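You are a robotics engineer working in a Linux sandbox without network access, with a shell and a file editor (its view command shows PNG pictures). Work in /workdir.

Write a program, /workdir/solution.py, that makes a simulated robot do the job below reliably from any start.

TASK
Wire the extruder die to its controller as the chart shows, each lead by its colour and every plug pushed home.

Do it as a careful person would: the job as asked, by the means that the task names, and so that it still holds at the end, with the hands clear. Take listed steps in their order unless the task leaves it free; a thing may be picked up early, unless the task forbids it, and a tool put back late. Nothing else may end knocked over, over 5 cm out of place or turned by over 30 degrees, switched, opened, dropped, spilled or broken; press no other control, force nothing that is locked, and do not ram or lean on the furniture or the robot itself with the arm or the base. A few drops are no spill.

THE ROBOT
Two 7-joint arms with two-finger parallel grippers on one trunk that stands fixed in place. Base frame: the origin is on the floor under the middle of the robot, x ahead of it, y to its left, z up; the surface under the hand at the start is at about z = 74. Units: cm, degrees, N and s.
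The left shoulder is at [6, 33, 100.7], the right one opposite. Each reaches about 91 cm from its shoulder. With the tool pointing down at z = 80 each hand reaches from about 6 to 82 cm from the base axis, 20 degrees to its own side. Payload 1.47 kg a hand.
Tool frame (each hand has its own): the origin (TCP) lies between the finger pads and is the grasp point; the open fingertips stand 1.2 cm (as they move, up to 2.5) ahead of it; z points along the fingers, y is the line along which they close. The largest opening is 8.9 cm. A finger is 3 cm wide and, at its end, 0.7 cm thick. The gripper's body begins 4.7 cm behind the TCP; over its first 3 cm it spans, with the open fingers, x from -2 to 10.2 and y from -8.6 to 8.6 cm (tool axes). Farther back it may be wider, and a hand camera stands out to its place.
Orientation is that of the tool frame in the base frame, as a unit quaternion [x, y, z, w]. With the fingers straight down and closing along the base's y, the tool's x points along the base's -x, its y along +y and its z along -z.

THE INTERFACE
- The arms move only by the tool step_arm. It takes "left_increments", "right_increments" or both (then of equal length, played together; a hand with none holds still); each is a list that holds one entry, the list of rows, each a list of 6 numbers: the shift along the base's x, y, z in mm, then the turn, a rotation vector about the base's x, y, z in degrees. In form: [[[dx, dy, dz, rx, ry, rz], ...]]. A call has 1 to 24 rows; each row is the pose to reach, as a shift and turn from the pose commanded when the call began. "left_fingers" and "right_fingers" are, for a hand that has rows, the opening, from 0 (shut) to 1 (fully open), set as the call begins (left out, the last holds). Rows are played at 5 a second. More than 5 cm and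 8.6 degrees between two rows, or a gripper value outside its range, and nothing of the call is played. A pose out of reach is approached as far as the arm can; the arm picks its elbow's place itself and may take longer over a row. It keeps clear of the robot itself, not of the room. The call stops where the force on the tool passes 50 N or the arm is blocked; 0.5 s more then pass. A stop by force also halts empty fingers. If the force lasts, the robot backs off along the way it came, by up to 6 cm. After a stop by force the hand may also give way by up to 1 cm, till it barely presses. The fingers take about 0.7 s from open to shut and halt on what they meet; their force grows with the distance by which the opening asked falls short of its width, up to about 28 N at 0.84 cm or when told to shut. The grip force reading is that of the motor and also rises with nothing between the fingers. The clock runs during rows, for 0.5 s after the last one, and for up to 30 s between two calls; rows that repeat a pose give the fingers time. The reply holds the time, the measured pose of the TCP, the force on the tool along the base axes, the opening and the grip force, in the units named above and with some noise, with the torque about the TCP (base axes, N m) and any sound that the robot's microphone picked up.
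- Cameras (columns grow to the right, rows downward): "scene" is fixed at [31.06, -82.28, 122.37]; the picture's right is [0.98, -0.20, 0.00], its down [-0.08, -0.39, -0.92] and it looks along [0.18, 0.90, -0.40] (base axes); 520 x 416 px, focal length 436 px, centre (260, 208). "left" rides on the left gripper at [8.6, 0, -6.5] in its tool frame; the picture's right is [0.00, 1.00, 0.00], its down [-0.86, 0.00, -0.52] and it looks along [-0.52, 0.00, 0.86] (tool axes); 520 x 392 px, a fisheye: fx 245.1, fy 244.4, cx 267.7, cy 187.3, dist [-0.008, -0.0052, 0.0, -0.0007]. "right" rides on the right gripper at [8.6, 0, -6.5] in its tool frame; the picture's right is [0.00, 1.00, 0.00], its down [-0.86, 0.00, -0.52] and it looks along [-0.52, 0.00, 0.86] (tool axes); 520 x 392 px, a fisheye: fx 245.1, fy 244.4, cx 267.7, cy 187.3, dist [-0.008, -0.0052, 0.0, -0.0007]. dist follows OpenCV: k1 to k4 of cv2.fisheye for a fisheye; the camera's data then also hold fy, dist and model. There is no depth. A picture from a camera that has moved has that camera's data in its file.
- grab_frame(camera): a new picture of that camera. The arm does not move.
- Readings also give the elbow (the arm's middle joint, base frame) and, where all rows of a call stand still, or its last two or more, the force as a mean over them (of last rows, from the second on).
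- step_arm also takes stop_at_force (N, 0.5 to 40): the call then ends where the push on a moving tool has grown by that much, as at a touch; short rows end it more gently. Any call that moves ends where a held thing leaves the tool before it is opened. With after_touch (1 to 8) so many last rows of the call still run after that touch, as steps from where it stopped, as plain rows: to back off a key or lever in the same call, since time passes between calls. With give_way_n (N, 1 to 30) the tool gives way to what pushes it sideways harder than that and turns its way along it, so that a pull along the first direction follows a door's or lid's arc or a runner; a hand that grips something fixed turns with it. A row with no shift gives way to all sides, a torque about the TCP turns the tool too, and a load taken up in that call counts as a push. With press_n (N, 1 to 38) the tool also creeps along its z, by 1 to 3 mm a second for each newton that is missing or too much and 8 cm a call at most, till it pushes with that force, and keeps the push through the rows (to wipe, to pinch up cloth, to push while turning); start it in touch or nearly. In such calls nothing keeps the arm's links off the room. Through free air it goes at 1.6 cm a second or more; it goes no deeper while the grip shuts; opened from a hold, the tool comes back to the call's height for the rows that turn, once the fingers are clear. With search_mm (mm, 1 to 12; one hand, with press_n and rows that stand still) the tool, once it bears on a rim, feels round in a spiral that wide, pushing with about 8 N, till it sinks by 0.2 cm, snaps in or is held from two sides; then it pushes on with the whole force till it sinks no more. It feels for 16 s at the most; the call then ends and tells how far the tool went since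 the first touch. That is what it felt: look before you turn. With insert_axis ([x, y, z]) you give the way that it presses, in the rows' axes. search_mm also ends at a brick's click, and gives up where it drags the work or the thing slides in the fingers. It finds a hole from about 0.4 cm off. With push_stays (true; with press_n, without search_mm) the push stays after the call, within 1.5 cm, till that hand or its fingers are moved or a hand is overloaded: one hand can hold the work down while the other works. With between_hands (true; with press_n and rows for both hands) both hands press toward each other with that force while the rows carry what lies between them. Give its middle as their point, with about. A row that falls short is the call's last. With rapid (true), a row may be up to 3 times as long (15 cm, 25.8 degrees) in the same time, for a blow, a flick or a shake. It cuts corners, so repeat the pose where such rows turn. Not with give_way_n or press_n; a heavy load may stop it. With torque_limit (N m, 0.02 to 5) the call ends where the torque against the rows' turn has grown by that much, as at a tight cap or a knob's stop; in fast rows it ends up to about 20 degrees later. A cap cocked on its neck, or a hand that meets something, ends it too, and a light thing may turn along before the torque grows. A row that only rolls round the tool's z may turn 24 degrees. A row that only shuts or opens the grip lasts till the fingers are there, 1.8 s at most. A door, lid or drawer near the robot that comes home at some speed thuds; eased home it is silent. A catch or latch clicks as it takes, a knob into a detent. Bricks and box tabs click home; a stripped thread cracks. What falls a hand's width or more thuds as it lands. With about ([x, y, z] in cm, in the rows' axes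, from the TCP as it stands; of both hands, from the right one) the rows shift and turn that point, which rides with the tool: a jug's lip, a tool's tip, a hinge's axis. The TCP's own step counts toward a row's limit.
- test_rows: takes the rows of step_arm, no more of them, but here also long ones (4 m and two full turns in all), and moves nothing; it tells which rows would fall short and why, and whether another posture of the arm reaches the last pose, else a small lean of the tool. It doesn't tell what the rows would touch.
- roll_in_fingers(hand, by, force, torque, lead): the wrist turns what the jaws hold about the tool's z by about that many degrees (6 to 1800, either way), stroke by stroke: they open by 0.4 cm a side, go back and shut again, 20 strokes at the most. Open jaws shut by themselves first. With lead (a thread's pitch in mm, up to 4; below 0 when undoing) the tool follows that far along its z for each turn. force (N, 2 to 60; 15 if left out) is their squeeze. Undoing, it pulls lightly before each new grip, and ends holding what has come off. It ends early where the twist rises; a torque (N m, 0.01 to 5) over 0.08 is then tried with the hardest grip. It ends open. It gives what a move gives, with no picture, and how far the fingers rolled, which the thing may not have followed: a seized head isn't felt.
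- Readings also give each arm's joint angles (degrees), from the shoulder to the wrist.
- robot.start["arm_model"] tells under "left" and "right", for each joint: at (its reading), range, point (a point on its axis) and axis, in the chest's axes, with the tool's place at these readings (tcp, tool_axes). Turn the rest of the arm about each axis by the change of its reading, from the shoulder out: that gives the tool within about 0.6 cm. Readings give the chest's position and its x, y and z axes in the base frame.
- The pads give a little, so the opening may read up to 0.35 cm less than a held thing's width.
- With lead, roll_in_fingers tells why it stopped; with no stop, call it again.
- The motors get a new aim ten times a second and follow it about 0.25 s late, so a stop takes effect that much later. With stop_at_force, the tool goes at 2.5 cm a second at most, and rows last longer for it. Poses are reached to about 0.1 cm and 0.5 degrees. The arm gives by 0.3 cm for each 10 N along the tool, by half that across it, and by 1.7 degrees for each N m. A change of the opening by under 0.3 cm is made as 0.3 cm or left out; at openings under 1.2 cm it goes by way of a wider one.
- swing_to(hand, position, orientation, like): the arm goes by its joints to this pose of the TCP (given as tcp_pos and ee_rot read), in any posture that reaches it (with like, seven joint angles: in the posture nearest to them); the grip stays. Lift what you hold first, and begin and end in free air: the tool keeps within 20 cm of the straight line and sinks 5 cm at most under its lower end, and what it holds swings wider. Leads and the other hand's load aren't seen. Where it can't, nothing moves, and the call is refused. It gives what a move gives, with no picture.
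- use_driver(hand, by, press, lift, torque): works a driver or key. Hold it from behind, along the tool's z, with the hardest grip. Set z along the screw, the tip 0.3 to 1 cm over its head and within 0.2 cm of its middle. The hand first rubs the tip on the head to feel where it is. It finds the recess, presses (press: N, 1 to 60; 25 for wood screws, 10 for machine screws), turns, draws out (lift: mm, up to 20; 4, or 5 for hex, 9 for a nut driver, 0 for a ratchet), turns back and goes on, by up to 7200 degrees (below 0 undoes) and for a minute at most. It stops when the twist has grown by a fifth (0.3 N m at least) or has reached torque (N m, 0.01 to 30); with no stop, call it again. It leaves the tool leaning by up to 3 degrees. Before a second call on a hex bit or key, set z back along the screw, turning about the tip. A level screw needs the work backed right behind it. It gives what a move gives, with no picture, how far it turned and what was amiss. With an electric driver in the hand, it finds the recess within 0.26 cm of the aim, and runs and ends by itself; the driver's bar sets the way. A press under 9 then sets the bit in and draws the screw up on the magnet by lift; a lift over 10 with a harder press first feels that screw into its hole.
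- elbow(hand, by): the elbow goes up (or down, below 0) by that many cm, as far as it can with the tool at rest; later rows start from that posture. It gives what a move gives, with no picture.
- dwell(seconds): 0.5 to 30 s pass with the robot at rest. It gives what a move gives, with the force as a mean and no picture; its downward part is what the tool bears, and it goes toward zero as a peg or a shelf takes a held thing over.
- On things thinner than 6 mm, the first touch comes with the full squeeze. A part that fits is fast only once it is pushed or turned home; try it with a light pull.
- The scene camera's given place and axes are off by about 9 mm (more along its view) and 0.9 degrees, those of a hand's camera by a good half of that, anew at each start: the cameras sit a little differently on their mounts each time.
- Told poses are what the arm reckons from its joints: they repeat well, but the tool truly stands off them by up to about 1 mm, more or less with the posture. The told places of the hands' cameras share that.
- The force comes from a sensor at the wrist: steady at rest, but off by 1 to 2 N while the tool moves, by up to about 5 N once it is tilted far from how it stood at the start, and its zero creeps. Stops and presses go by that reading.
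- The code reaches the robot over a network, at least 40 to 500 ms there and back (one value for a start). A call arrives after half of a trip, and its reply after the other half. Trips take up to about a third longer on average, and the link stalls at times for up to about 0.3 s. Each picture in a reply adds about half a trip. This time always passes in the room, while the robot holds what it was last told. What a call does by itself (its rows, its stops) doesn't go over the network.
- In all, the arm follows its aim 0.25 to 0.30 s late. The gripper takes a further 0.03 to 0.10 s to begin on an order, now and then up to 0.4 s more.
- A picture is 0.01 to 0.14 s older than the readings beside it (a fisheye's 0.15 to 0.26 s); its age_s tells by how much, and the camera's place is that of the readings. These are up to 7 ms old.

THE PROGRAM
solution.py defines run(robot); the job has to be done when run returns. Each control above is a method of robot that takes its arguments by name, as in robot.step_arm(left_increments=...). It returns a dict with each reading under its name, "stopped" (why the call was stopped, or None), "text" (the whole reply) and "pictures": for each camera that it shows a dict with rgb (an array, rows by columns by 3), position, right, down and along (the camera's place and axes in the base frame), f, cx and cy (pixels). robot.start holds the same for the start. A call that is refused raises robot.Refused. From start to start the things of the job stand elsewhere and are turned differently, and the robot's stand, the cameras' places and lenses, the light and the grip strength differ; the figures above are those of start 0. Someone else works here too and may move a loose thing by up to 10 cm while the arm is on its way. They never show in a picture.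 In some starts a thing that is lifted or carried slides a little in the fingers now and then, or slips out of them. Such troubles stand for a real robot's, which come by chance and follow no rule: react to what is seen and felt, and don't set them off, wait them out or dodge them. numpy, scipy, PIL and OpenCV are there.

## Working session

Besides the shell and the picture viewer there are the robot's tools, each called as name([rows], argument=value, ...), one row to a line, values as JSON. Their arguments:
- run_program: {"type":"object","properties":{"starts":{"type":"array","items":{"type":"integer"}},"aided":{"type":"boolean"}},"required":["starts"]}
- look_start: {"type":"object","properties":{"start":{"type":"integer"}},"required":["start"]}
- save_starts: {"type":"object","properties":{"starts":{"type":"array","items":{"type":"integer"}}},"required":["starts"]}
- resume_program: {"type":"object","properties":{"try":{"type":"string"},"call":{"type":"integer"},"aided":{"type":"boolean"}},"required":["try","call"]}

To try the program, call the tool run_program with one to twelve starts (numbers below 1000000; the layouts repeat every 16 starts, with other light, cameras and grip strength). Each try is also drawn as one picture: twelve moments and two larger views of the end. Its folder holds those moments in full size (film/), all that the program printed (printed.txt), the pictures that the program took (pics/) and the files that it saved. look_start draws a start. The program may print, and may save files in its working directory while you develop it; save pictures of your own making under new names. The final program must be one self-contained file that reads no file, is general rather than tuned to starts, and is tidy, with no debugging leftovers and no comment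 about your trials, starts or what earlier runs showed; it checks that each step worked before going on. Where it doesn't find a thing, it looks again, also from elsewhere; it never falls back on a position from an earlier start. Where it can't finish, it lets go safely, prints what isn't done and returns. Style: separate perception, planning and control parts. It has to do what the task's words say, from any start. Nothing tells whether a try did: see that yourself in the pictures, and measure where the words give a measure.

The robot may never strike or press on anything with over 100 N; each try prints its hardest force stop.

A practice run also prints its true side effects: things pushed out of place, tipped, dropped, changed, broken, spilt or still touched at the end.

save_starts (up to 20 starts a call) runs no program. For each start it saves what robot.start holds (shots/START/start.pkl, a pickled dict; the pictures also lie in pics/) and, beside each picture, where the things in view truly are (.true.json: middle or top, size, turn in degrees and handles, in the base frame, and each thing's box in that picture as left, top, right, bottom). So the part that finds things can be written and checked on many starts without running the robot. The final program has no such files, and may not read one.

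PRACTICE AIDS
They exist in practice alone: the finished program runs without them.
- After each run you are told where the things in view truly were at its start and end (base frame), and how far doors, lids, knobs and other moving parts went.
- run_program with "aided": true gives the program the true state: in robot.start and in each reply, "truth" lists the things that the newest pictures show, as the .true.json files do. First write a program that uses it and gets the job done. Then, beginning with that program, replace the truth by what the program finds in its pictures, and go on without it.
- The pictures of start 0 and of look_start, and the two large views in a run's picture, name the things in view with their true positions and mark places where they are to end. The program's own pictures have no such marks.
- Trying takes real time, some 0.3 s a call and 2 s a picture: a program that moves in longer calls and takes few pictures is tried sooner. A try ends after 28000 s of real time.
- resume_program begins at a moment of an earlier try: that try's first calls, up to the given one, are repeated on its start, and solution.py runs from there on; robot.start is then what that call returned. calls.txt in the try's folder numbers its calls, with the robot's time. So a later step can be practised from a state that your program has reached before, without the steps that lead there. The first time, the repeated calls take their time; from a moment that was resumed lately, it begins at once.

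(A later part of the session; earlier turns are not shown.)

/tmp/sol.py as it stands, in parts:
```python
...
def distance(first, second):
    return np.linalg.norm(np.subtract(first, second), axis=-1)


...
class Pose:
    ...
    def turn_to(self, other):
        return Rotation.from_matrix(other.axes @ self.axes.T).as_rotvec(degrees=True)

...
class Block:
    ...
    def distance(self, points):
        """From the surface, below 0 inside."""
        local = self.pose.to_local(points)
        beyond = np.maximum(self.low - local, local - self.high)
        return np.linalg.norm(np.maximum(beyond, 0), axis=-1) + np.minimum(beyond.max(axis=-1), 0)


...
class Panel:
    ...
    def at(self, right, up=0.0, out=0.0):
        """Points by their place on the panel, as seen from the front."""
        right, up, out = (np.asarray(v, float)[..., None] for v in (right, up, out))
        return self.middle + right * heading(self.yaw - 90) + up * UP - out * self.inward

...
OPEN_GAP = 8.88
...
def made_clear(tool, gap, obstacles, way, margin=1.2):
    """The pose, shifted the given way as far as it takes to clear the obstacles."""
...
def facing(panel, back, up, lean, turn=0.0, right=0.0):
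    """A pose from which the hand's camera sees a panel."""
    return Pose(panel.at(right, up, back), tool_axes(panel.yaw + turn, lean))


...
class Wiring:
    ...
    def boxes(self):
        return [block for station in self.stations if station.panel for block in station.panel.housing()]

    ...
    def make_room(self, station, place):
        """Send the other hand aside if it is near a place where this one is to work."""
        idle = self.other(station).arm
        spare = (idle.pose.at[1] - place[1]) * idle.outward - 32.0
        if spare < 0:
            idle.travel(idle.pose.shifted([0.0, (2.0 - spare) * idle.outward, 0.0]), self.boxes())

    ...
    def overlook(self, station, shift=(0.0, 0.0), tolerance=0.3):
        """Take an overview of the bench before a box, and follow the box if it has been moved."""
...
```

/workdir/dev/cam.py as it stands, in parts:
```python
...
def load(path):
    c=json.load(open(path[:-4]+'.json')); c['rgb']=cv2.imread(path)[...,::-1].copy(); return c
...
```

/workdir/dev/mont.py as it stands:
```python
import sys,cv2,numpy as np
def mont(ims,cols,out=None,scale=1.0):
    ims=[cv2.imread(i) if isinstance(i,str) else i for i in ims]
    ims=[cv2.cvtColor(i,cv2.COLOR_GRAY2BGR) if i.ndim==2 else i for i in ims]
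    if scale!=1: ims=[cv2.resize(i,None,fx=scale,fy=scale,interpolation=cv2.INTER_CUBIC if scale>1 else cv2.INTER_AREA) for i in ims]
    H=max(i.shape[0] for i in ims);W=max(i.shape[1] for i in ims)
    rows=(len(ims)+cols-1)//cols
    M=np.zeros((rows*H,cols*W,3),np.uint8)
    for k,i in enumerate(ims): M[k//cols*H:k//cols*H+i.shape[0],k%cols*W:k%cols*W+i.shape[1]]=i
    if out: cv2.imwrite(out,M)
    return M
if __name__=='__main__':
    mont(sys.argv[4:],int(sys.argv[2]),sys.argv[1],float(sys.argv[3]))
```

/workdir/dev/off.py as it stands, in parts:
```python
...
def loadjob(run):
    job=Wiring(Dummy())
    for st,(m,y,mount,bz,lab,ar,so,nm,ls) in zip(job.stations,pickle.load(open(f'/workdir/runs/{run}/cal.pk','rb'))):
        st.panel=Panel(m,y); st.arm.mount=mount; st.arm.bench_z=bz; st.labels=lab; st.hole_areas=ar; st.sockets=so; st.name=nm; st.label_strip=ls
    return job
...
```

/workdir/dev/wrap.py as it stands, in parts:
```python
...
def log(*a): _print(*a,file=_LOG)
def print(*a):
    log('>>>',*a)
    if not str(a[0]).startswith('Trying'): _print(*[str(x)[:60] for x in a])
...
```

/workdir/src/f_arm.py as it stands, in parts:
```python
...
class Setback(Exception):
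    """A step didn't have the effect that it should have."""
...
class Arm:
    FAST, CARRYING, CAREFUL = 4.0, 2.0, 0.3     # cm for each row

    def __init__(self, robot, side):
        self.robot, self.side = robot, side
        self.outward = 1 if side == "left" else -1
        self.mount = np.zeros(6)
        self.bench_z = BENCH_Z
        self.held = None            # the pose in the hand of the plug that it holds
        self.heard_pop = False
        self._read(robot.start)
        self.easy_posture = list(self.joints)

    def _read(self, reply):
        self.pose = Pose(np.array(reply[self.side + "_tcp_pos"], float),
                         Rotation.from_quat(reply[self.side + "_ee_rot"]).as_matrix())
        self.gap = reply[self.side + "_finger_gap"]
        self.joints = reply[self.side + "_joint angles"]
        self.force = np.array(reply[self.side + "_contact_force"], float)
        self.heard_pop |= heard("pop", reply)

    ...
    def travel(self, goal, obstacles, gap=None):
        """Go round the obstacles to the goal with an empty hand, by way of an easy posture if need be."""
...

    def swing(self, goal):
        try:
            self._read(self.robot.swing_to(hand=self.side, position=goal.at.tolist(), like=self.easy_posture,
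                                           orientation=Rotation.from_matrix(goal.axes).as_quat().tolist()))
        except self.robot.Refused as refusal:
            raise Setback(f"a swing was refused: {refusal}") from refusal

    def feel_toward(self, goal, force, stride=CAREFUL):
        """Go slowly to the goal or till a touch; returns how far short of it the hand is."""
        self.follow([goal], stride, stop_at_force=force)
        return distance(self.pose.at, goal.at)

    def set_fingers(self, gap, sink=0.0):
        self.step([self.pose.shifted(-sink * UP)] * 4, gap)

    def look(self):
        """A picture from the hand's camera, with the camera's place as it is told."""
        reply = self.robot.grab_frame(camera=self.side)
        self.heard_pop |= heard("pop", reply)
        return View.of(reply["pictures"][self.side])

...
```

```bash
cd /workdir && cat src/c_plug.py src/d_chart.py; cat dev/mk.sh dev/wrap.py dev/sum.sh dev/exp.sh
```

```text
# ----------------------------------------------------------------------------
# Perception: leads and plugs
# ----------------------------------------------------------------------------
TINTS = {"red": (0.70, 0.26, 0.25), "green": (0.23, 0.45, 0.28),
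         "yellow": (0.89, 0.76, 0.29), "blue": (0.23, 0.35, 0.53)}


@dataclass(frozen=True)
class Plug:
    """A plug by the middle of its body and the way its pin points."""
    colour: str
    middle: np.ndarray
    yaw: float
    pitch: float = 0.0

    @property
    def kind(self):
        return PLUG_TYPES[self.colour]

    @property
    def pose(self):
        return Pose(self.middle, attitude(self.yaw, self.pitch))

    def is_same(self, other):
        return other.colour == self.colour and distance(other.middle, self.middle) < 2.5

    def block(self):
        half = np.array([BODY_LENGTH, self.kind.width, BODY_HEIGHT]) / 2
        return Block(self.pose, tuple(-half - [RELIEF_LENGTH / 2, 0, 0]), tuple(half + [self.kind.pin / 2, 0, 0]))

    def body(self):
        half = np.array([BODY_LENGTH, self.kind.width, BODY_HEIGHT]) / 2
        signs = np.array(list(itertools.product((-1, 1), repeat=3)))
        return self.pose.to_world(np.concatenate(
            [signs * (half - BODY_ROUNDING * inset) for inset in 0.8 * (1 - np.eye(3))]))

    def relief(self):
        ring = np.array([heading(angle) for angle in range(0, 360, 45)])[:, [2, 0, 1]]
        ends = (-BODY_LENGTH / 2, -BODY_LENGTH / 2 - RELIEF_LENGTH)
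        return self.pose.to_world(np.concatenate(
            [ring * radius + [end, 0, 0] for end, radius in zip(ends, RELIEF_RADII)]))


def colour_shares(view):
    """Images that are 1 where the view shows each lead's colour, and one for pale grey."""
    rgb = blur(view.rgb, 0.7) + 4.0
    grey = rgb.mean(axis=2)
    ratios = rgb / grey[..., None]
    neutral = (np.abs(ratios - 1).max(axis=2) < 0.15) & (grey > 60) & (rgb.max(axis=2) < 250)
    if neutral.any():
        ratios = ratios / np.median(ratios[neutral], axis=0)
    chroma = ratios / ratios.mean(axis=2, keepdims=True) - 1
    saturation = np.linalg.norm(chroma, axis=2) + 1e-6
    surround = blur(cv2.morphologyEx(grey, cv2.MORPH_CLOSE, np.ones((45, 45))), 5.0)
    lightness = grey / surround
    shares = {}
    for colour, tint in TINTS.items():
        pure = np.array(tint) / np.mean(tint) - 1
        amount = chroma @ pure / (pure @ pure)
        likeness = amount * np.linalg.norm(pure) / saturation
        shares[colour] = ramp(amount, 0.15, 0.65) * ramp(likeness, 0.78, 0.9) * ramp(grey, 12, 20)
    shares["black"] = ramp(lightness, 0.6, 0.3) * ramp(saturation, 0.3, 0.17)
    pale = (saturation < 0.15) & (lightness > 0.55) & (grey > 0.33 * np.percentile(grey, 85))
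    return {colour: share.astype(np.float32) for colour, share in shares.items()}, pale.astype(np.uint8)


class Sight:
    """A view sorted into lead colours and bare bench, but for what the given blocks cover."""

    def __init__(self, view, covers):
        self.view = view
        covered = np.zeros(view.rgb.shape[:2], np.uint8)
        for block in covers:
            points = block.surface(2.0)
            points = points[view.pose.to_local(points)[:, 2] > 1.0]
            if len(points):
                cv2.fillConvexPoly(covered, cv2.convexHull(view.project(points).astype(np.int32)), 1)
        shares, pale = colour_shares(view)
        plug_size = int(np.clip(2.0 * view.focal[0] / (view.pose.at[2] - BENCH_Z), 8, 28))
        pale = cv2.morphologyEx(pale, cv2.MORPH_OPEN, disc(1))
        bench = cv2.morphologyEx(np.pad(pale, 30), cv2.MORPH_CLOSE, disc(plug_size))[30:-30, 30:-30]
        self.open = (cv2.dilate(covered, disc(3)) == 0).astype(np.float32)
        self.bench = self.open * bench
        self.bare = self.open * pale
        self.shares = {colour: share * self.open for colour, share in shares.items()}

    def others(self, colour):
        return np.max([share for name, share in self.shares.items() if name != colour], axis=0)

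    def share_at(self, colour, points):
        return self.view.sample(self.shares[colour], points)


def plug_silhouette(view, plug, pixels, swell=0.0):
    depth = np.maximum(*(inside_by(view.project(part), pixels) for part in (plug.body(), plug.relief())))
    return 0.5 + 0.5 * np.tanh((depth + swell) / 1.3)


def plug_window(sight, plug):
    """The pixels round a plug, its colour's share of them and how far each can be trusted."""
    view = sight.view
    outline = view.project(Block(plug.pose, (-1.3, -0.8, -0.3), (1.6, 0.8, 0.3)).corners(0.75))
    low = np.clip(outline.min(axis=0), 0, None).astype(int)
    high = np.minimum(outline.max(axis=0), np.array(view.rgb.shape[1::-1]) - 1).astype(int)
    pixels = np.stack(grid(range(low[0], high[0] + 1), range(low[1], high[1] + 1)), axis=-1).reshape(-1, 2)
    pixels = pixels[inside_by(outline, pixels) > 0]
    at = tuple(pixels.astype(int).T[::-1])
    crossed = blur(sight.others(plug.colour), 0.8)[at] * (0.5 if plug.colour == "black" else 1.0)
    return pixels, sight.shares[plug.colour][at], sight.open[at] * (1 - crossed)


def fit_plug(sights, plug, slack=(1.0, 1.0, 0.01, 20.0, 0.1)):
    """Fit a plug's outline to the sights; slack is the doubt in x, y, z, yaw and pitch.

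    Returns the plug and how well it matches, from 0 to 1.
    """
    def unpack(x):
        change = x[:5] * slack
        return Plug(plug.colour, plug.middle + change[:3], wrap(plug.yaw + change[3]), plug.pitch + change[4])

    def errors(x, windows):
        return np.concatenate([(plug_silhouette(sight.view, unpack(x), pixels, x[5]) - share) * trust
                               for sight, (pixels, share, trust) in zip(sights, windows)] + [x * 0.7])

    x = np.zeros(6)
    for _ in range(2):
        windows = [plug_window(sight, unpack(x)) for sight in sights]
        x = least_squares(lambda y: errors(y - 1, windows), x + 1, diff_step=1e-3, max_nfev=12, xtol=1e-3).x - 1
    matches = []
    for sight, (pixels, share, trust) in zip(sights, windows):
        model = plug_silhouette(sight.view, unpack(x), pixels, np.clip(x[5], -1, 1))
        whole = cv2.contourArea(cv2.convexHull(sight.view.project(unpack(x).body()).astype(np.float32)))
        union = (np.maximum(model, share) * trust).sum()
        matches.append((np.minimum(model, share) * trust).sum() / max(union, 0.8 * whole))
    return unpack(x), min(matches)


def cable_behind(sight, plug):
    """How surely a cable of the plug's colour leaves its back."""
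    bend, back = grid(steps(-0.16, 0.16, 0.02), steps(0.0, 2.4, 0.2))
    path = np.stack([-BODY_LENGTH / 2 - 0.5 - back, bend * back ** 2, -0.1 * back], axis=-1)
    return sight.share_at(plug.colour, plug.pose.to_world(path)).mean(axis=0).max()


def thick_spots(sight, colour, level):
    """Places on a level where the colour is thicker than a cable and smaller than a hand."""
    cell = 0.15
    eye = sight.view.pose.at
    reach = min(1.2 * (eye[2] - level), 48.0)
    x, y = grid(eye[0] + steps(-reach, reach, cell), eye[1] + steps(-reach, reach, cell))
    points = np.stack([x, y, np.full_like(x, level)], axis=-1)
    share = sight.view.sample(sight.shares[colour] * sight.bench, points)
    thick = blur(share, 0.45 / cell)
    peaks = (thick == cv2.dilate(thick, np.ones((15, 15)))) & (thick > 0.52)
    bare, visible = (cv2.blur(sight.view.sample(image, points), (45, 45)) for image in (sight.bare, sight.open))
    peaks &= (bare > 0.55 * visible) & (np.hypot(x - eye[0], y - eye[1]) < reach)
    return points[peaks][np.argsort(-thick[peaks])][:8]


def plug_at(sight, colour, spot):
    """The plug that best explains a thick spot, and how well it matches."""
    along, across = grid(steps(-2.2, 2.2, 0.2), steps(-1.1, 1.1, 0.2))
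    template = np.where((np.abs(along) < BODY_LENGTH / 2) & (np.abs(across) < 0.65), 1.0, -0.7)
    flat = np.stack([along, across, np.zeros_like(along)], axis=-1)
    guesses = [Plug(colour, spot + shift * heading(yaw), yaw) for yaw in range(0, 180, 15) for shift in (-0.6, 0, 0.6)]
    guess = max(guesses, key=lambda plug: (sight.share_at(colour, plug.pose.to_world(flat)) * template).sum())
    fits = [fit_plug([sight], replace(guess, yaw=guess.yaw + turn)) for turn in (0, 180)]
    return max(fits, key=lambda fit: fit[1] + 0.3 * cable_behind(sight, fit[0]))


def find_plugs(sight, bench_z, colours=COLOURS):
    """The plugs that lie on the bench, as (plug, match), best first."""
    found = [plug_at(sight, colour, spot) for colour in colours
             for spot in thick_spots(sight, colour, bench_z + BODY_HEIGHT / 2)]
    plugs = []
    for plug, match in sorted(found, key=lambda entry: -entry[1]):
        is_new = not any(plug.is_same(other) for other, _ in plugs)
        if match > 0.55 and is_new and cable_behind(sight, plug) > 0.15:
            plugs.append((plug, match))
    return plugs


def trace_cable(sight, plug, bench_z, length=22.0, stride=0.5):
    """Poses on the cable behind a plug, each with its x along the cable toward the plug."""
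    at, yaw = plug.pose.to_world([-BODY_LENGTH / 2 - RELIEF_LENGTH, 0, 0]), plug.yaw
    at[2] = bench_z + CABLE_RADIUS + 0.1
    trace = []
    for _ in range(int(length / stride)):
        turns = steps(-24, 24, 3)
        ahead = at - np.array([heading(yaw + turn) for turn in turns])[:, None] * steps(0.3, 1.5, 0.2)[:, None]
        support = blur(sight.share_at(plug.colour, ahead).mean(axis=1)[None], 1.5)[0]
        if support.max() < 0.2:
            break
        yaw += turns[support.argmax()]
        at = at - stride * heading(yaw)
        trace.append(Pose(at, attitude(yaw)))
    return trace



def standing_out(sight, home):
    """How far a plug stands out of its place in a socket, or None if it isn't seen there."""
    guesses = [replace(home, middle=home.pose.to_world([-out, 0.0, 0.0])) for out in (0.0, 0.8)]
    plug, match = max((fit_plug([sight], guess, (0.5, 0.5, 0.01, 3.0, 0.1)) for guess in guesses), key=lambda fit: fit[1])
    return -home.pose.to_local(plug.middle)[0] if match > 0.45 else None


# ----------------------------------------------------------------------------
# Perception: the chart and the sockets' labels
# ----------------------------------------------------------------------------
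def ink_of(grey):
    paper = ndimage.median_filter(np.percentile(blur(grey, 1.0), 88, axis=0), 15)
    return np.clip(1 - grey / (paper + 1.0), 0, 1).astype(np.float32)


def lettering(ink):
    """One line of print, cropped and brought to one height, or None if it is blank."""
    smooth = blur(ink, 1.0)
    full = np.percentile(smooth, 97)
    in_rows = smooth.mean(axis=1)
    runs, _ = ndimage.label(in_rows >= 0.45 * in_rows.max() + 0.55 * in_rows.min())
    rows = runs == np.bincount(runs)[1:].argmax() + 1
    columns = np.flatnonzero((smooth[rows] > 0.55 * full).sum(axis=0) > 1)
    if full < 0.15 or rows.sum() < 10 or len(columns) < 6:
        return None
    ink = ink[rows, columns[0]:columns[-1] + 1]
    return cv2.resize(ink / full, (round(24 * ink.shape[1] / ink.shape[0]), 24))


def read_labels(view, panel):
    """For each socket, the one or two words printed over it, as pictures."""
    labels = []
    for offset in SOCKET_OFFSETS:
        right, up = grid(offset + steps(-1.96, 1.96, 0.04), steps(3.36, 0.6, -0.04))
        ink = ink_of(view.sample(view.grey, panel.at(right, up)))
        words = [lettering(ink[(up[:, 0] > low) & (up[:, 0] < low + 1.15)]) for low in (2.22, 1.1)]
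        labels.append([word for word in words if word is not None])
    return labels


def lead_icons(share, pale):
    """The two ends of each drawn lead: two blocks side by side on paper, joined by a line."""
    thick = blur(share, 2.5)
    alone = cv2.blur(pale.astype(np.float32), (41, 41)) > 0.5
    ends = np.argwhere((thick == cv2.dilate(thick, disc(6))) & (thick > 0.5) & alone)[:, ::-1]
    line = cv2.dilate(1 - pale, np.ones((5, 1)))
    icons = []
    for left, right in itertools.permutations(ends[:120].astype(float), 2):
        length, rise = right - left
        if 35 < length < 160 and abs(rise) < 0.2 * length:
            along = np.linspace(left, right, 30)
            if line[tuple(along.round().astype(int).T[::-1])].mean() > 0.9 and \
                    pale[tuple((along + [0, 0.1 * length]).clip(0, len(pale) - 1).astype(int).T[::-1])].mean() > 0.8:
                icons.append(np.array([left, right]))
    return icons


def read_chart(view):
    """For each colour, the pictures of its die and its controller label; None if not legible."""
    right, down = grid(steps(-42, 42, 0.14), steps(-24, 60, 0.14))
    wall = view.pose.at + np.stack([np.full_like(right, 40.0), -right, -down], axis=-1)
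    shares, pale = colour_shares(view)
    grey = view.sample(view.grey, wall)
    paper = blur(cv2.morphologyEx(grey, cv2.MORPH_CLOSE, np.ones((17, 17))), 3.0)
    pale = view.sample(pale, wall) & (grey > 0.8 * paper)
    icons = {colour: lead_icons(view.sample(share, wall), pale) for colour, share in shares.items()}
    if not all(icons.values()):
        return None
    columns = [{colour: min(others, key=lambda icon: np.abs(icon - first)[:, 0].sum())
                for colour, others in icons.items()} for first in icons["red"]]
    rows = min(columns, key=lambda column: np.ptp(list(column.values()), axis=0)[:, 0].sum())
    order = sorted(rows, key=lambda colour: rows[colour][0, 1])
    ideal = np.array([[(end, row) for end in (0, 1)] for row in range(len(order))], float).reshape(-1, 1, 2)
    seen = np.array([rows[colour] for colour in order]).reshape(-1, 1, 2)
    warp, _ = cv2.findHomography(ideal, seen)
    if warp is None or np.abs(cv2.perspectiveTransform(ideal, warp) - seen).max() > 4.0:
        return None
    chart = {}
    for row, colour in enumerate(order):
        strips = [np.stack(grid(steps(*span, 0.007), row + steps(-0.42, 0.42, 0.024)), axis=-1)
                  for span in ((-1.14, -0.11), (1.11, 2.03))]
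        pixels = [cv2.perspectiveTransform(strip, warp).astype(np.float32) for strip in strips]
        chart[colour] = [lettering(ink_of(cv2.remap(grey, at, None, cv2.INTER_CUBIC))) for at in pixels]
    return chart if all(line is not None for lines in chart.values() for line in lines) else None


def word_match(first, second):
    """How alike two pictures of a word look, up to 1."""
    def standard(ink):
        columns = np.flatnonzero(blur(ink, 1.0).max(axis=0) >= 0.6 * min(1.0, blur(ink, 1.0).max()))
        ink = ink[:, columns[0]:columns[-1] + 1]
        scaled = blur(cv2.resize(ink, (width, 24)), 1.5)
        return (scaled - scaled.mean()) / (scaled.std() + 1e-6), ink.shape[1]

    width = first.shape[1]
    (first, first_width), (second, second_width) = standard(first), standard(second)
    return (first * second).mean() - max(0.0, abs(np.log(first_width / second_width)) - 0.3)


def wording_match(words, line):
    """How well a label of one or two words agrees with a line of print."""
    if len(words) < 2:
        return word_match(words[0], line) if words else 0.0
    density = blur(line.mean(axis=0)[None], 2.5)[0]
    spaces = [x for x in range(10, len(density) - 10)
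              if density[x] == density[x - 4:x + 5].min() and density[x] < 0.8 * density.mean()]
    return max(((word_match(words[0], line[:, :x]) + word_match(words[1], line[:, x:])) / 2 for x in spaces),
               default=0.0)


@dataclass(frozen=True)
class Reading:
    sockets: dict           # colour: socket
    merit: float
    lead: float             # over the next best way to read it


def match_sockets(lines, labels, hole_areas):
    """Which socket of a box each colour's line of the chart names."""
    merit = np.array([[wording_match(words, lines[colour])
                       - max(0.0, abs(np.log(area / PLUG_TYPES[colour].hole)) - 0.35)
                       for words, area in zip(labels, hole_areas)] for colour in COLOURS])
    (best, order), (second, _) = sorted(((merit[range(SOCKETS), order].sum(), order)
                                         for order in itertools.permutations(range(SOCKETS))), reverse=True)[:2]
    return Reading(dict(zip(COLOURS, order)), best, best - second)


#!/bin/sh
cd /workdir; cat src/*.py dev/wrap.py > solution.py; python3 -m py_compile solution.py && echo built dev


# ======================= DEV WRAPPER (not in the final file) =======================
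import pickle as _pk, traceback as _tb, time as _time
_LOG=open('log.txt','w',buffering=1)
_print=print
def log(*a): _print(*a,file=_LOG)
def print(*a):
    log('>>>',*a)
    if not str(a[0]).startswith('Trying'): _print(*[str(x)[:60] for x in a])
np.set_printoptions(precision=2,suppress=True,linewidth=200)
class _Proxy:
    def __init__(s,r): s.r=r; s.start=r.start; s.Refused=r.Refused; s.n=0; s.npic=0; s.truth=[]; s.clock=0
    def __getattr__(s,name):
        f=getattr(s.r,name)
        def g(**k):
            R=f(**k); s.n+=1; s.clock=R.get('clock',s.clock)
            if R.get('truth'): s.truth=R['truth']
            if name=='grab_frame':
                s.npic+=1; c=k['camera']; p=dict(R['pictures'][c]); nm=f'v{s.n:03d}{c[0]}'
                cv2.imwrite(nm+'.png',p.pop('rgb')[...,::-1]); _pk.dump((p,R.get('truth')),open(nm+'.pk','wb')); s.lastpic=nm
                log(f'{s.n:3d} PIC {nm}')
            elif name=='step_arm':
                for h in ('left','right'):
                    if h+'_increments' in k:
                        Q=Rotation.from_quat(R[h+'_ee_rot']).as_matrix()
                        extra=[l.split('): ')[-1][:70] for l in R['text'].split('\n') if not l.startswith(('left','right','chest','clock','stops so far'))]
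                        o={a:b for a,b in k.items() if a in('stop_at_force','press_n','search_mm',h+'_fingers')}
                        log(f"{s.n:3d} t{R['clock']:.0f} {h[0]} n{len(k[h+'_increments'][0])}",' '.join(f'{a.split("_")[0 if "fing" not in a else 1][:4]}={b:.2g}' for a,b in o.items()),np.array(R[h+'_tcp_pos']),'y%.0f l%.1f'%(wrap(yaw_of(Q[:,1])-90),np.degrees(np.arcsin(-Q[2,0]))),'F'+','.join('%.0f'%j for j in R[h+'_contact_force']),'g',R[h+'_finger_gap'],'J'+','.join('%.0f'%j for j in R[h+'_joint angles']),*[e[:40] for e in extra])
            else: log(f'{s.n:3d}',name,k.get('hand'),R.get('stopped'),R.get(str(k.get('hand'))+'_joint angles'))
            return R
        return g
def _spy(cls,name,show):
    f=getattr(cls,name)
    def g(self,*a,**k):
        r=f(self,*a,**k)
        try: show(self,r,*a)
        except Exception: log(_tb.format_exc())
        return r
    setattr(cls,name,g)
def _P(p): return f'{p.colour} {p.middle} y{p.yaw:.0f} p{p.pitch:.0f}'
def _G(g): return g and f'{g.kind} gap{g.gap:.1f} w{g.width:.2f} c{g.cost:.2f} y{wrap(tool_yaw(g.tool)):.0f} roll{np.degrees(np.arcsin(g.tool.axes[2,1])):.0f} {g.tool.at}'
def _T(p):
    ts=[t for t in _R.truth if t['name']==p.colour+' plug']
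    if not ts: return ''
    t=min(ts,key=lambda t:distance(t['centre'],p.middle)); y=t['yaw']+90
    m=np.array(t['centre'])+heading(y)*(1-p.kind.pin)/2
    return f'err {(p.middle-m)@attitude(p.yaw)} dy{wrap(p.yaw-y):.0f}'
_spy(Wiring,'next_choice',lambda s,r:log('=== NEXT',(r.station.name,_P(r.plug),_G(r.grip),_T(r.plug)),'MAKEWAY'*r.makes_way))
_spy(Wiring,'look_closely',lambda s,r,*a:log('--- CLOSE',_P(r[0]),_G(r[1]),_T(r[0])))
_spy(Wiring,'loose_plugs',lambda s,r:log('    loose',' | '.join(f'{p.colour[:3]} {p.middle[0]:.0f},{p.middle[1]:.0f},{p.yaw:.0f}' for p,_ in sorted(r,key=lambda e:e[0].colour))))
_spy(Wiring,'feel_bench',lambda s,r,st:log('--- BENCH',st.arm.bench_z))
_spy(Wiring,'measure_panel',lambda s,r,st:log('--- PANEL',st.panel,st.arm.mount,np.array(st.hole_areas)))
_spy(Wiring,'read_wiring',lambda s,r:(log('--- CHART',[(t.name,t.sockets) for t in s.stations]),_pk.dump([(t.panel.middle,t.panel.yaw,t.arm.mount,t.arm.bench_z,t.labels,t.hole_areas,t.sockets,t.name,t.label_strip) for t in s.stations],open('cal.pk','wb'))))
_ms=match_sockets
def match_sockets(*a):
    r=_ms(*a); log('    reading %.2f %.2f'%(r.merit,r.lead)); return r
_ph=Wiring.push_home
def _push(self,st,colour):
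    r=_ph(self,st,colour); p=st.arm.pose.carrying(st.arm.held); h=st.home_of(colour).pose
    log('--- PUSH',st.name,colour,bool(r),'off',h.to_local(p.at),'turn',h.turn_to(p)@h.axes); return r
Wiring.push_home=_push
def _spyf(name,show):
    f=globals()[name]
    def g(*a,**k):
        r=f(*a,**k); show(r,*a); return r
    globals()[name]=g
_spyf('track_panel',lambda r,v,p,s:log('    track %.2f'%r[1],r[0].middle-p.middle,'%.1f'%(r[0].yaw-p.yaw)))
_spyf('standing_out',lambda r,s,h:log('--- OUT',h.colour,r and round(r,2)))
_spyf('laying_pose',lambda r,t,g,h,spot,*a:log('--- LAY from',t.to_world(h.at),'to',spot,'yaw %.0f -> %.0f'%(wrap(tool_yaw(t)),wrap(tool_yaw(r)))))
MOST_ATTEMPTS=22
_run=run
def run(robot):
    global _R
    _R=_Proxy(robot); t=_time.time()
    try: _run(_R)
    except Exception: log(_tb.format_exc()); _print(_tb.format_exc()[-400:])
    log('END real %.0f s, clock %.0f, calls %d, pics %d'%(_time.time()-t,_R.clock,_R.n,_R.npic))
#!/bin/sh
# compact summary of a run's log
for d in "$@"; do echo "## $d"; python3 - "$d" <<'EOT'
import sys,re
L=open(f'/workdir/runs/{sys.argv[1]}/log.txt').read().split('\n'); out=''; call=''; outs=[]
for l in L:
    m=re.match(r'\s*(\d+) ',l)
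    if m: call=m.group(1)
    if l.startswith('=== NEXT'):
        m=re.match(r"=== NEXT \('(\w)\w+', '(\w+) \[(.*?)\] y(\S+)",l)
        out+=f'\n{call} '+(f'{m.group(1)} {m.group(2)[:3]} '+','.join('%.0f'%float(x) for x in m.group(3).split()[:2])+f' y{m.group(4)}' if m else 'None')+' WAY'*('MAKEWAY' in l)
    elif l.startswith('--- CLOSE'):
        m=re.search(r'(\w+) gap(\S+) w(\S+) c(\S+) y(\S+) roll(\S+)',l)
        if m.group(1)!='exact': out+=f' {m.group(1)}(c{m.group(4)} r{m.group(6)})'
    elif l.startswith('--- PUSH'):
        m=re.search(r'(True|False) off \[(.*?)\]',l); out+=(' OK ' if m.group(1)=='True' else ' FAIL ')+(','.join('%.2f'%float(x) for x in m.group(2).split()) if m.group(1)!='True' or max(abs(float(x)) for x in m.group(2).split())>0.2 else '')
    elif l.startswith('--- LAY'): out+=' lay'+','.join('%.0f'%float(x) for x in re.search(r'to \[(.*?)\]',l).group(1).split()[:2])
    elif l.startswith('--- OUT'): out+=f' [{l.split()[2][:3]} {l.split()[3]}]'
    elif l.startswith('>>>'): out+=f' <{call} '+l[4:110].replace('Trying again: ','')+'>'
    elif l.startswith('    track'):
        v=[float(x) for x in re.findall(r'-?\d+\.?\d*',l)]
        if v[0]<0.75 or max(abs(v[1]),abs(v[2]))>0.25 or abs(v[4])>1.2: out+=f' TRACK{v[0]},{v[1]},{v[2]},{v[4]}'
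    elif l.startswith(('END','Traceback','  File')) or 'Error' in l: out+='\n'+l
    if 'heard' in l and 'snap' not in l: out+=f' {call}:'+l[l.index('heard'):][:20]
    if 'passed its limit' in l and m: out+=f' {call}:HARDSTOP'
    if 'swing_to' in l: out+=f' {call}:swing'
    if m and 'pres=' in l and 'sank' not in l: out+=' (nosink)'
print(out.strip())
EOT
done
#!/bin/sh
# dev/exp.sh file : solution = src + wrap + helpers + file (defines exp(job,robot))
cd /workdir; cat src/*.py dev/wrap.py > solution.py
cat >> solution.py <<'EOT'
def loadjob(robot,run):
    job=Wiring(robot)
    for st,(m,y,mount,bz,lab,ar,so,nm,ls) in zip(job.stations,_pk.load(open(f'/workdir/runs/{run}/cal.pk','rb'))):
        st.panel=Panel(m,y); st.arm.mount=mount; st.arm.bench_z=bz; st.labels=lab; st.hole_areas=ar; st.sockets=so; st.name=nm; st.label_strip=ls
        st.arm.easy_posture=[69.1,-32.1,-28.3,118.6,-14.6,90.4,-135.5]
    return job
def _run(robot): exp(robot)
EOT
cat $1 >> solution.py; python3 -m py_compile solution.py && echo built exp
```

```bash
cd /workdir && for r in 015_start70 015_start51; do echo "## $r"; grep -E "y-?0 l-13.0" runs/$r/log.txt | awk '{for(i=1;i<=NF;i++) if($i ~ /^J/) printf "%s%s:%s  ", $1,$3,$i}'; echo; done; sed -n 1,60p runs/015_start70/log.txt | cut -c1-170
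```

```text
## 015_start70
5l:J94,-31,-74,103,-24,98,-154  22r:J50,0,-33,98,4,94,-162  53l:J94,-34,-70,103,-26,102,-152  152l:J39,-7,-35,105,-3,94,-175  
## 015_start51
54r:J59,12,-45,87,12,97,-167  202l:J-61,31,80,83,-27,104,-163  220l:J-54,21,63,84,-16,100,-171  240r:J-113,-14,123,87,14,98,-170  
  1 t2 l n4 fing=1 [ 42.97  23.03 100.96] y0 l17.8 F0,-0,-0 g 8.87 J74,-46,-44,141,-45,66,-128
  2 PIC v002l
  3 t4 r n5 fing=1 [ 42.92 -10.92 100.91] y0 l17.9 F0,-1,-0 g 8.87 J53,-20,-16,134,-21,53,-132
  4 PIC v004r
  5 t6 l n5 fing=1 [ 46.09  31.67 105.82] y0 l-13.0 F0,0,-0 g 8.87 J94,-31,-74,103,-24,98,-154
  6 PIC v006l
  7 t10 l n10 fing=0.16 [39.87 29.48 78.3 ] y0 l14.1 F0,0,-0 g 1.45 J80,-29,-86,159,-77,28,-118
  8 t12 l n17 stop=3 [39.81 29.51 76.81] y-0 l14.0 F-0,0,1 g 1.45 J87,-27,-95,158,-81,24,-115 the force on the tool changed by as much
  9 t14 l n4  [39.85 29.5  86.32] y-0 l13.9 F0,-0,-0 g 1.45 J63,-45,-62,159,-60,48,-131
--- BENCH 74.01759432353387
 10 t16 l n4 fing=1 [41.1  21.52 91.72] y5 l18.1 F1,-0,-0 g 8.87 J71,-39,-48,153,-52,50,-116
 11 PIC v011l
 12 t18 l n4 fing=1 [49.02 22.18 88.91] y5 l26.0 F0,-0,-1 g 8.87 J78,-20,-64,147,-60,29,-112
 13 PIC v013l
 14 t20 l n4 fing=1 [47.62 22.21 85.93] y-9 l11.9 F0,-0,-0 g 8.87 J95,-25,-82,143,-45,37,-142
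 15 PIC v015l
 16 t23 l n5 fing=1 [49.25 22.37 83.94] y20 l14.0 F0,0,-0 g 8.87 J116,-10,-101,141,-37,30,-115
 17 PIC v017l
 18 t25 l n6 fing=1 [46.22 21.98 86.87] y56 l12.2 F1,-0,-0 g 8.87 J92,-10,-71,138,-30,46,-82
 19 PIC v019l
--- PANEL Panel(middle=array([54.23, 22.82, 78.92]), yaw=np.float64(5.425282761931435)) [-0.07  0.07 -1.   -0.27  0.57 -0.3 ] [0.27 0.13 0.27 0.12 0.65]
 20 t29 l n9 fing=1 [ 45.29  31.83 107.05] y-0 l-13.1 F0,-0,-0 g 8.87 J96,-37,-70,102,-28,103,-150
 21 PIC v021l
    track 0.91 [0.2  0.02 0.  ] 0.0
 22 t31 r n5 fing=1 [ 45.92 -18.44 107.08] y-0 l-13.0 F0,0,0 g 8.87 J50,0,-33,98,4,94,-162
 23 PIC v023r
 24 t34 r n10 fing=0.16 [ 37.95 -12.07  78.21] y-0 l13.9 F0,-0,-0 g 1.36 J47,2,-15,155,-32,13,-117
 25 t36 r n16 stop=3 [ 38.01 -12.17  76.84] y-0 l13.9 F0,-0,-0 g 1.36 J47,5,-16,155,-35,10,-114 the force on the tool changed by as much
 26 t38 r n4  [ 37.9  -12.16  86.28] y0 l14.1 F0,-0,-0 g 1.36 J48,-14,-13,154,-22,30,-127
--- BENCH 74.05439991866061
 27 t40 r n4 fing=1 [41.2  -6.89 93.01] y-10 l18.3 F0,-0,-1 g 8.87 J48,-10,-6,138,-23,43,-113
 28 PIC v028r
 29 t43 r n4 fing=1 [48.28 -8.61 88.87] y-9 l25.6 F-0,-0,-0 g 8.87 J43,0,-9,136,-37,29,-106
 30 PIC v030r
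 31 t45 r n4 fing=1 [47.47 -8.21 86.02] y6 l12.2 F0,-0,-0 g 8.87 J40,5,-8,134,-10,31,-146
 32 PIC v032r
 33 t47 r n5 fing=1 [50.27 -8.41 83.89] y-24 l14.1 F0,-0,0 g 8.87 J43,13,-11,126,-17,34,-110
 34 PIC v034r
 35 t50 r n6 fing=1 [47.34 -7.92 87.  ] y-59 l11.8 F0,0,0 g 8.87 J47,10,-12,122,-13,50,-77
 36 PIC v036r
--- PANEL Panel(middle=array([55.24, -9.23, 78.95]), yaw=np.float64(-8.969027078175552)) [ 0.24  0.11  1.13 -0.01  0.33 -0.22] [0.33 0.33 0.16 0.16 0.73]
 37 t53 r n9 fing=1 [ 46.24 -18.23 107.06] y0 l-12.7 F-0,0,-0 g 8.87 J35,1,-17,98,4,94,-163
 38 PIC v038r
    track 0.96 [0.02 0.08 0.  ] 0.0
 39 t54 l n2  [ 45.25  34.79 107.05] y-0 l-13.1 F0,0,-0 g 8.87 J94,-39,-70,102,-30,104,-152
 40 t57 r n9 fing=1 [ 52.75   0.82 113.94] y-0 l45.9 F0,-2,-1 g 8.87 J49,-4,-4,110,-44,48,-113
 41 PIC v041r
    reading 4.33 1.38
    reading -1.64 0.01
    reading -1.84 0.05
    reading 4.49 0.82
--- CHART [('die', {'red': 0, 'black': 2, 'green': 1, 'yellow': 3, 'blue': 4}), ('controller', {'red': 1, 'black': 0, 'green': 3, 'yellow': 2, 'blue': 4})]
 42 t59 r n2  [ 52.75  -2.23 113.86] y-0 l45.9 F-0,-2,-0 g 8.87 J48,-9,-5,114,-43,46,-115
 43 t60 l n2 fing=1 [ 45.22  31.79 107.04] y-0 l-13.1 F0,-0,0 g 8.87 J96,-37,-70,102,-28,103,-150
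 44 PIC v044l
    track 0.96 [-0.04 -0.    0.  ] 0.1
 45 t63 r n9 fing=1 [ 46.21 -18.23 107.06] y0 l-13.1 F-0,0,-0 g 8.87 J41,1,-24,97,4,94,-163
 46 PIC v046r
    track 0.99 [-0.01 -0.    0.  ] -0.0
    loose bla 46,-28,-92 | bla 51,23,75 | blu 42,-17,-92 | blu 45,35,87 | gre 48,-14,-92 | gre 51,38,85 | red 38,-23,-81 | red 30,28,99 | yel 30,20,90 | yel 30,-32,-91
```

```bash
cd /workdir && python3 - <<'E'
import pickle,glob
f=sorted(glob.glob('shots/*/start.pkl'))[0]
s=pickle.load(open(f,'rb'))
for j in s['arm_model']['left']['joints'] if 'joints' in s['arm_model']['left'] else s['arm_model']['left'].items(): print(j)
E
nproc
```

```text
('at', [69.07, -32.14, -28.27, 118.6, -14.63, 90.37, -135.51])
('range', [[-175.0, 175.0], [-116.0, 118.0], [-175.0, 175.0], [-3.0, 181.0], [-175.0, 175.0], [-95.0, 178.0], [-175.0, 175.0]])
('point', [[6.0, 33.0, 0.0], [6.0, 33.0, 0.0], [0.43, 47.56, 24.81], [4.15, 44.79, 27.27], [29.92, 22.21, 34.97], [29.92, 22.21, 34.97], [35.34, 16.89, 25.27]])
('axis', [[0.0, 0.0, -1.0], [0.934, 0.3573, 0.0], [0.19, -0.4968, -0.8468], [0.6793, 0.6893, -0.252], [-0.7133, 0.7008, -0.0059], [0.7008, 0.7133, 0.0007], [-0.0001, -0.0009, 1.0]])
('slides', [False, False, False, False, False, False, False])
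('tcp', [35.35, 16.9, 10.29])
('tool_axes', [[-1.0, 0.0002, -0.0001], [0.0002, 1.0, 0.0009], [0.0001, 0.0009, -1.0]])
2
```

```bash
cd /workdir && for r in 015_start70 015_start51 015_start57 015_start68; do echo "## $r"; for h in l r; do grep -E "^ *[0-9]+ t[0-9]+ $h " runs/$r/log.txt | awk -v h=$h '{ov=($0 ~ /l-1[23]\.[0-9] /)?"*":""; for(i=1;i<=NF;i++) if($i ~ /^J/) {split(substr($i,2),a,","); if (ov=="*") printf "%s:%s,%s,%s ", $1,a[1],a[2],a[3]}} END{print " <"h}'; done; done
```

```text
## 015_start70
5:94,-31,-74 20:96,-37,-70 39:94,-39,-70 43:96,-37,-70 53:94,-34,-70 66:66,-12,-58 89:34,-7,-30 98:37,-7,-33 110:46,-7,-41 124:30,-6,-27 152:39,-7,-35 179:34,-7,-30 193:38,-7,-34 240:37,-7,-33  <l
22:50,0,-33 37:35,1,-17 45:41,1,-24 81:33,1,-16 139:18,0,0 168:1,1,17 208:-62,23,95 222:-116,-1,134 242:-110,-1,127  <r
## 015_start51
5:120,-29,-105 20:118,-35,-96 67:-52,20,61 79:-46,17,51 93:-60,28,76 120:-58,25,71 134:-61,28,76 202:-61,31,80 220:-54,21,63 238:-53,20,61  <l
22:41,12,-26 37:34,10,-16 42:36,9,-19 54:59,12,-45 108:46,10,-31 147:38,9,-21 161:7,9,13 175:-4,9,26 189:-30,15,57 240:-113,-14,123  <r
## 015_start57
5:110,-20,-93 24:137,-6,-130 43:117,-9,-113 47:120,-10,-110 119:135,-6,-128 189:-12,4,16 202:-20,4,24 216:-42,6,49 229:-67,18,83 237:-72,18,83 245:-68,18,83 260:-69,27,91 293:-39,5,45  <l
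26:39,1,-21 41:28,2,-10 49:29,2,-11 59:31,2,-13 71:65,3,-48 83:53,2,-35 96:34,2,-16 108:38,2,-20 132:35,2,-17 144:28,2,-10 161:15,2,3 175:-8,2,27 182:-10,0,25 191:-8,2,27 247:-25,3,44 275:-93,-6,108 295:-92,-5,107  <r
## 015_start68
5:136,-44,-89 21:139,-46,-91 40:132,-46,-89 44:139,-46,-90 69:138,-44,-92 97:139,-41,-96 109:140,-36,-103 117:135,-34,-103 125:141,-35,-104 155:140,-39,-100 196:37,19,-33 225:30,18,-24 244:2,16,10  <l
23:139,-29,-111 38:-0,15,11 46:2,15,8 58:9,15,-1 84:-5,16,17 127:-14,16,28 141:-22,18,38 148:-25,17,37 157:-22,18,38 169:-16,17,31 183:-20,18,36 211:-154,-16,159 246:-153,-16,157  <r
```

```bash
cd /workdir && for r in 015_start70 015_start51 015_start57 015_start68; do echo "## $r"; grep -B4 -E "^--- BENCH" runs/$r/log.txt | grep -E "stop=|BENCH" | cut -c1-150; done; echo; grep -hE "stop=" runs/015_start*/log.txt | awk '{for(i=1;i<=NF;i++) if($i ~ /^F/) {split(substr($i,2),a,","); m=sqrt(a[1]^2+a[2]^2+a[3]^2); if (m>4) print}}' | cut -c1-170
```

```text
## 015_start70
  8 t12 l n17 stop=3 [39.81 29.51 76.81] y-0 l14.0 F-0,0,1 g 1.45 J87,-27,-95,158,-81,24,-115 the force on the tool changed by as much
--- BENCH 74.01759432353387
 25 t36 r n16 stop=3 [ 38.01 -12.17  76.84] y-0 l13.9 F0,-0,-0 g 1.36 J47,5,-16,155,-35,10,-114 the force on the tool changed by as much
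--- BENCH 74.05439991866061
## 015_start51
  8 t11 l n16 stop=3 [48.71 39.7  76.68] y-0 l14.2 F-1,-0,1 g 1.36 J93,-39,-111,141,-76,30,-137 the force on the tool changed by as much
--- BENCH 73.89088584327085
 25 t32 r n17 stop=3 [ 43.68 -21.65  76.76] y0 l13.9 F-1,1,1 g 1.36 J38,7,-22,156,-15,5,-149 the force on the tool changed by as much
--- BENCH 73.97616128351576
## 015_start57
 12 t18 l n16 stop=3 [41.09 27.71 76.76] y0 l13.6 F-7,1,15 g 1.39 J116,-5,-116,160,-46,6,-136 the force on the tool changed by as much
--- BENCH 73.97585258686233
 29 t40 r n16 stop=3 [ 40.39 -16.6   76.8 ] y-0 l13.9 F-0,-0,1 g 1.36 J34,5,-11,156,-34,8,-124 the force on the tool changed by as much
--- BENCH 74.0137287830864
## 015_start68
  9 t13 l n17 stop=3 [44.47 24.39 76.82] y0 l14.3 F0,0,1 g 1.41 J104,-50,-98,148,-89,48,-106 the force on the tool changed by as much
--- BENCH 74.02542029252324
 26 t36 r n16 stop=3 [ 46.67 -25.66  76.8 ] y0 l13.8 F-0,0,1 g 1.37 J132,-16,-130,147,-58,15,-124 the force on the tool changed by as much
--- BENCH 74.01247209721616

  9 t12 l n16 stop=3 [40.98 27.66 76.75] y-0 l12.6 F-18,4,40 g 1.6 J111,-7,-111,159,-50,9,-132 the force on the tool changed by as much
 12 t18 l n16 stop=3 [41.09 27.71 76.76] y0 l13.6 F-7,1,15 g 1.39 J116,-5,-116,160,-46,6,-136 the force on the tool changed by as much
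```

```bash
cd /workdir && python3 - <<'E'
import re
def sub(path, old, new, count=1):
    s=open(path).read()
    assert s.count(old)>=1, (path, old)
    assert count!=1 or s.count(old)==1, (path, old, s.count(old))
    open(path,'w').write(s.replace(old,new))

# ---- arm: easy posture
sub('src/f_arm.py','''    FAST, CARRYING, CAREFUL = 4.0, 2.0, 0.3     # cm for each row
''','''    FAST, CARRYING, CAREFUL = 4.0, 2.0, 0.3     # cm for each row
    SHOULDER_Y = 33.0
    # The two sets of joint angles that hold the elbow out to the side, where no two joints are in line.
    EASY_POSTURES = ([95, -35, -70, 100, -25, 100, -150], [-85, 35, 110, 100, -25, 100, -150])
''')
sub('src/f_arm.py','''        self._read(robot.start)
        self.easy_posture = list(self.joints)
''','''        self._read(robot.start)
''')
sub('src/f_arm.py','''        self.joints = reply[self.side + "_joint angles"]
''','''        self.joints = reply[self.side + "_joint angles"]
        self.elbow_out = reply[self.side + "_elbow"][1] * self.outward - self.SHOULDER_Y
''')
sub('src/f_arm.py','''    def swing(self, goal):
        try:
            self._read(self.robot.swing_to(hand=self.side, position=goal.at.tolist(), like=self.easy_posture,
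                                           orientation=Rotation.from_matrix(goal.axes).as_quat().tolist()))
        except self.robot.Refused as refusal:
            raise Setback(f"a swing was refused: {refusal}") from refusal
''','''    def swing(self, goal):
        """Go to the goal in an easy posture, through free air; returns whether that could be done."""
        for posture in sorted(self.EASY_POSTURES, key=lambda posture: distance(posture, self.joints)):
            try:
                self._read(self.robot.swing_to(hand=self.side, position=goal.at.tolist(), like=posture,
                                               orientation=Rotation.from_matrix(goal.axes).as_quat().tolist()))
                return True
            except self.robot.Refused:
                continue
        return False

    def ease(self):
        """With the hand in free air, take the elbow out and the shoulder from its limits if need be."""
        if self.elbow_out < 8.0 or max(abs(self.joints[0]), abs(self.joints[2])) > 145.0:
            self.swing(self.pose)
''')
E
cat > dev/e_ease.py <<'E'
def exp(robot):
    job=loadjob(robot,'015_start68')
    for st in job.stations:
        a=st.arm; log(a.side,a.joints,a.elbow_out,a.pose.at)
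        p=a.pose
        a.ease(); log('->',a.joints,a.elbow_out,a.pose.at-p.at,p.turn_to(a.pose),_R.clock)
        # facing views for tracking
    for st in job.stations:
        a=st.arm
        job.overlook(st)
        pose = made_clear(facing(st.panel, 3.0, 11.0, 8.0), OPEN_GAP, job.boxes(), -st.panel.inward)
        job.make_room(st,pose.at); a.travel(pose,job.boxes(),OPEN_GAP); a.look()
        job.overlook(st)
E
sed -i '/easy_posture/d' dev/exp.sh; sh dev/exp.sh dev/e_ease.py; tail -5 runs/015_start68/calls.txt; grep -n "^ *24[0-9] " runs/015_start68/log.txt | cut -c1-120
```

```text
built exp
243 556.8 s grab_frame
244 559.2 s step_arm
245 559.3 s grab_frame
246 561.3 s step_arm
247 561.4 s grab_frame
335:240 PIC v240l
342:241 t555 l n3  [59.71 17.86 89.93] y-1 l7.8 F0,0,-0 g 8.89 J7,16,10,111,-6,46,-161
343:242 t557 r n6 fing=1 [ 59.82 -16.17  89.81] y5 l7.9 F-1,0,0 g 8.89 J-135,-19,151,110,10,46,-174
344:243 PIC v243r
351:244 t559 l n6 fing=1 [ 54.74  22.65 107.06] y0 l-12.6 F0,0,0 g 8.89 J2,16,10,78,-0,98,-167
352:245 PIC v245l
354:246 t561 r n6 fing=1 [ 54.81 -24.93 107.05] y-0 l-12.6 F-0,-0,0 g 8.89 J-153,-16,157,79,7,98,-175
355:247 PIC v247r
```

```bash
cd /workdir && python3 dev/mont.py /tmp/m.png 3 1.0 runs/015_start70/v044l.png runs/015_start70/v241l.png $(ls runs/015_start70/v23*l.png | tail -1) && grep -n -A1 -E "PIC v2(3|4).l" runs/015_start70/log.txt | cut -c1-100
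```

```text
335:236 PIC v236l
336-    track 0.72 [-0.11 -0.2   0.  ] 0.2
--
352:241 PIC v241l
353-    track 0.72 [-0.02  0.08  0.  ] 0.1
```

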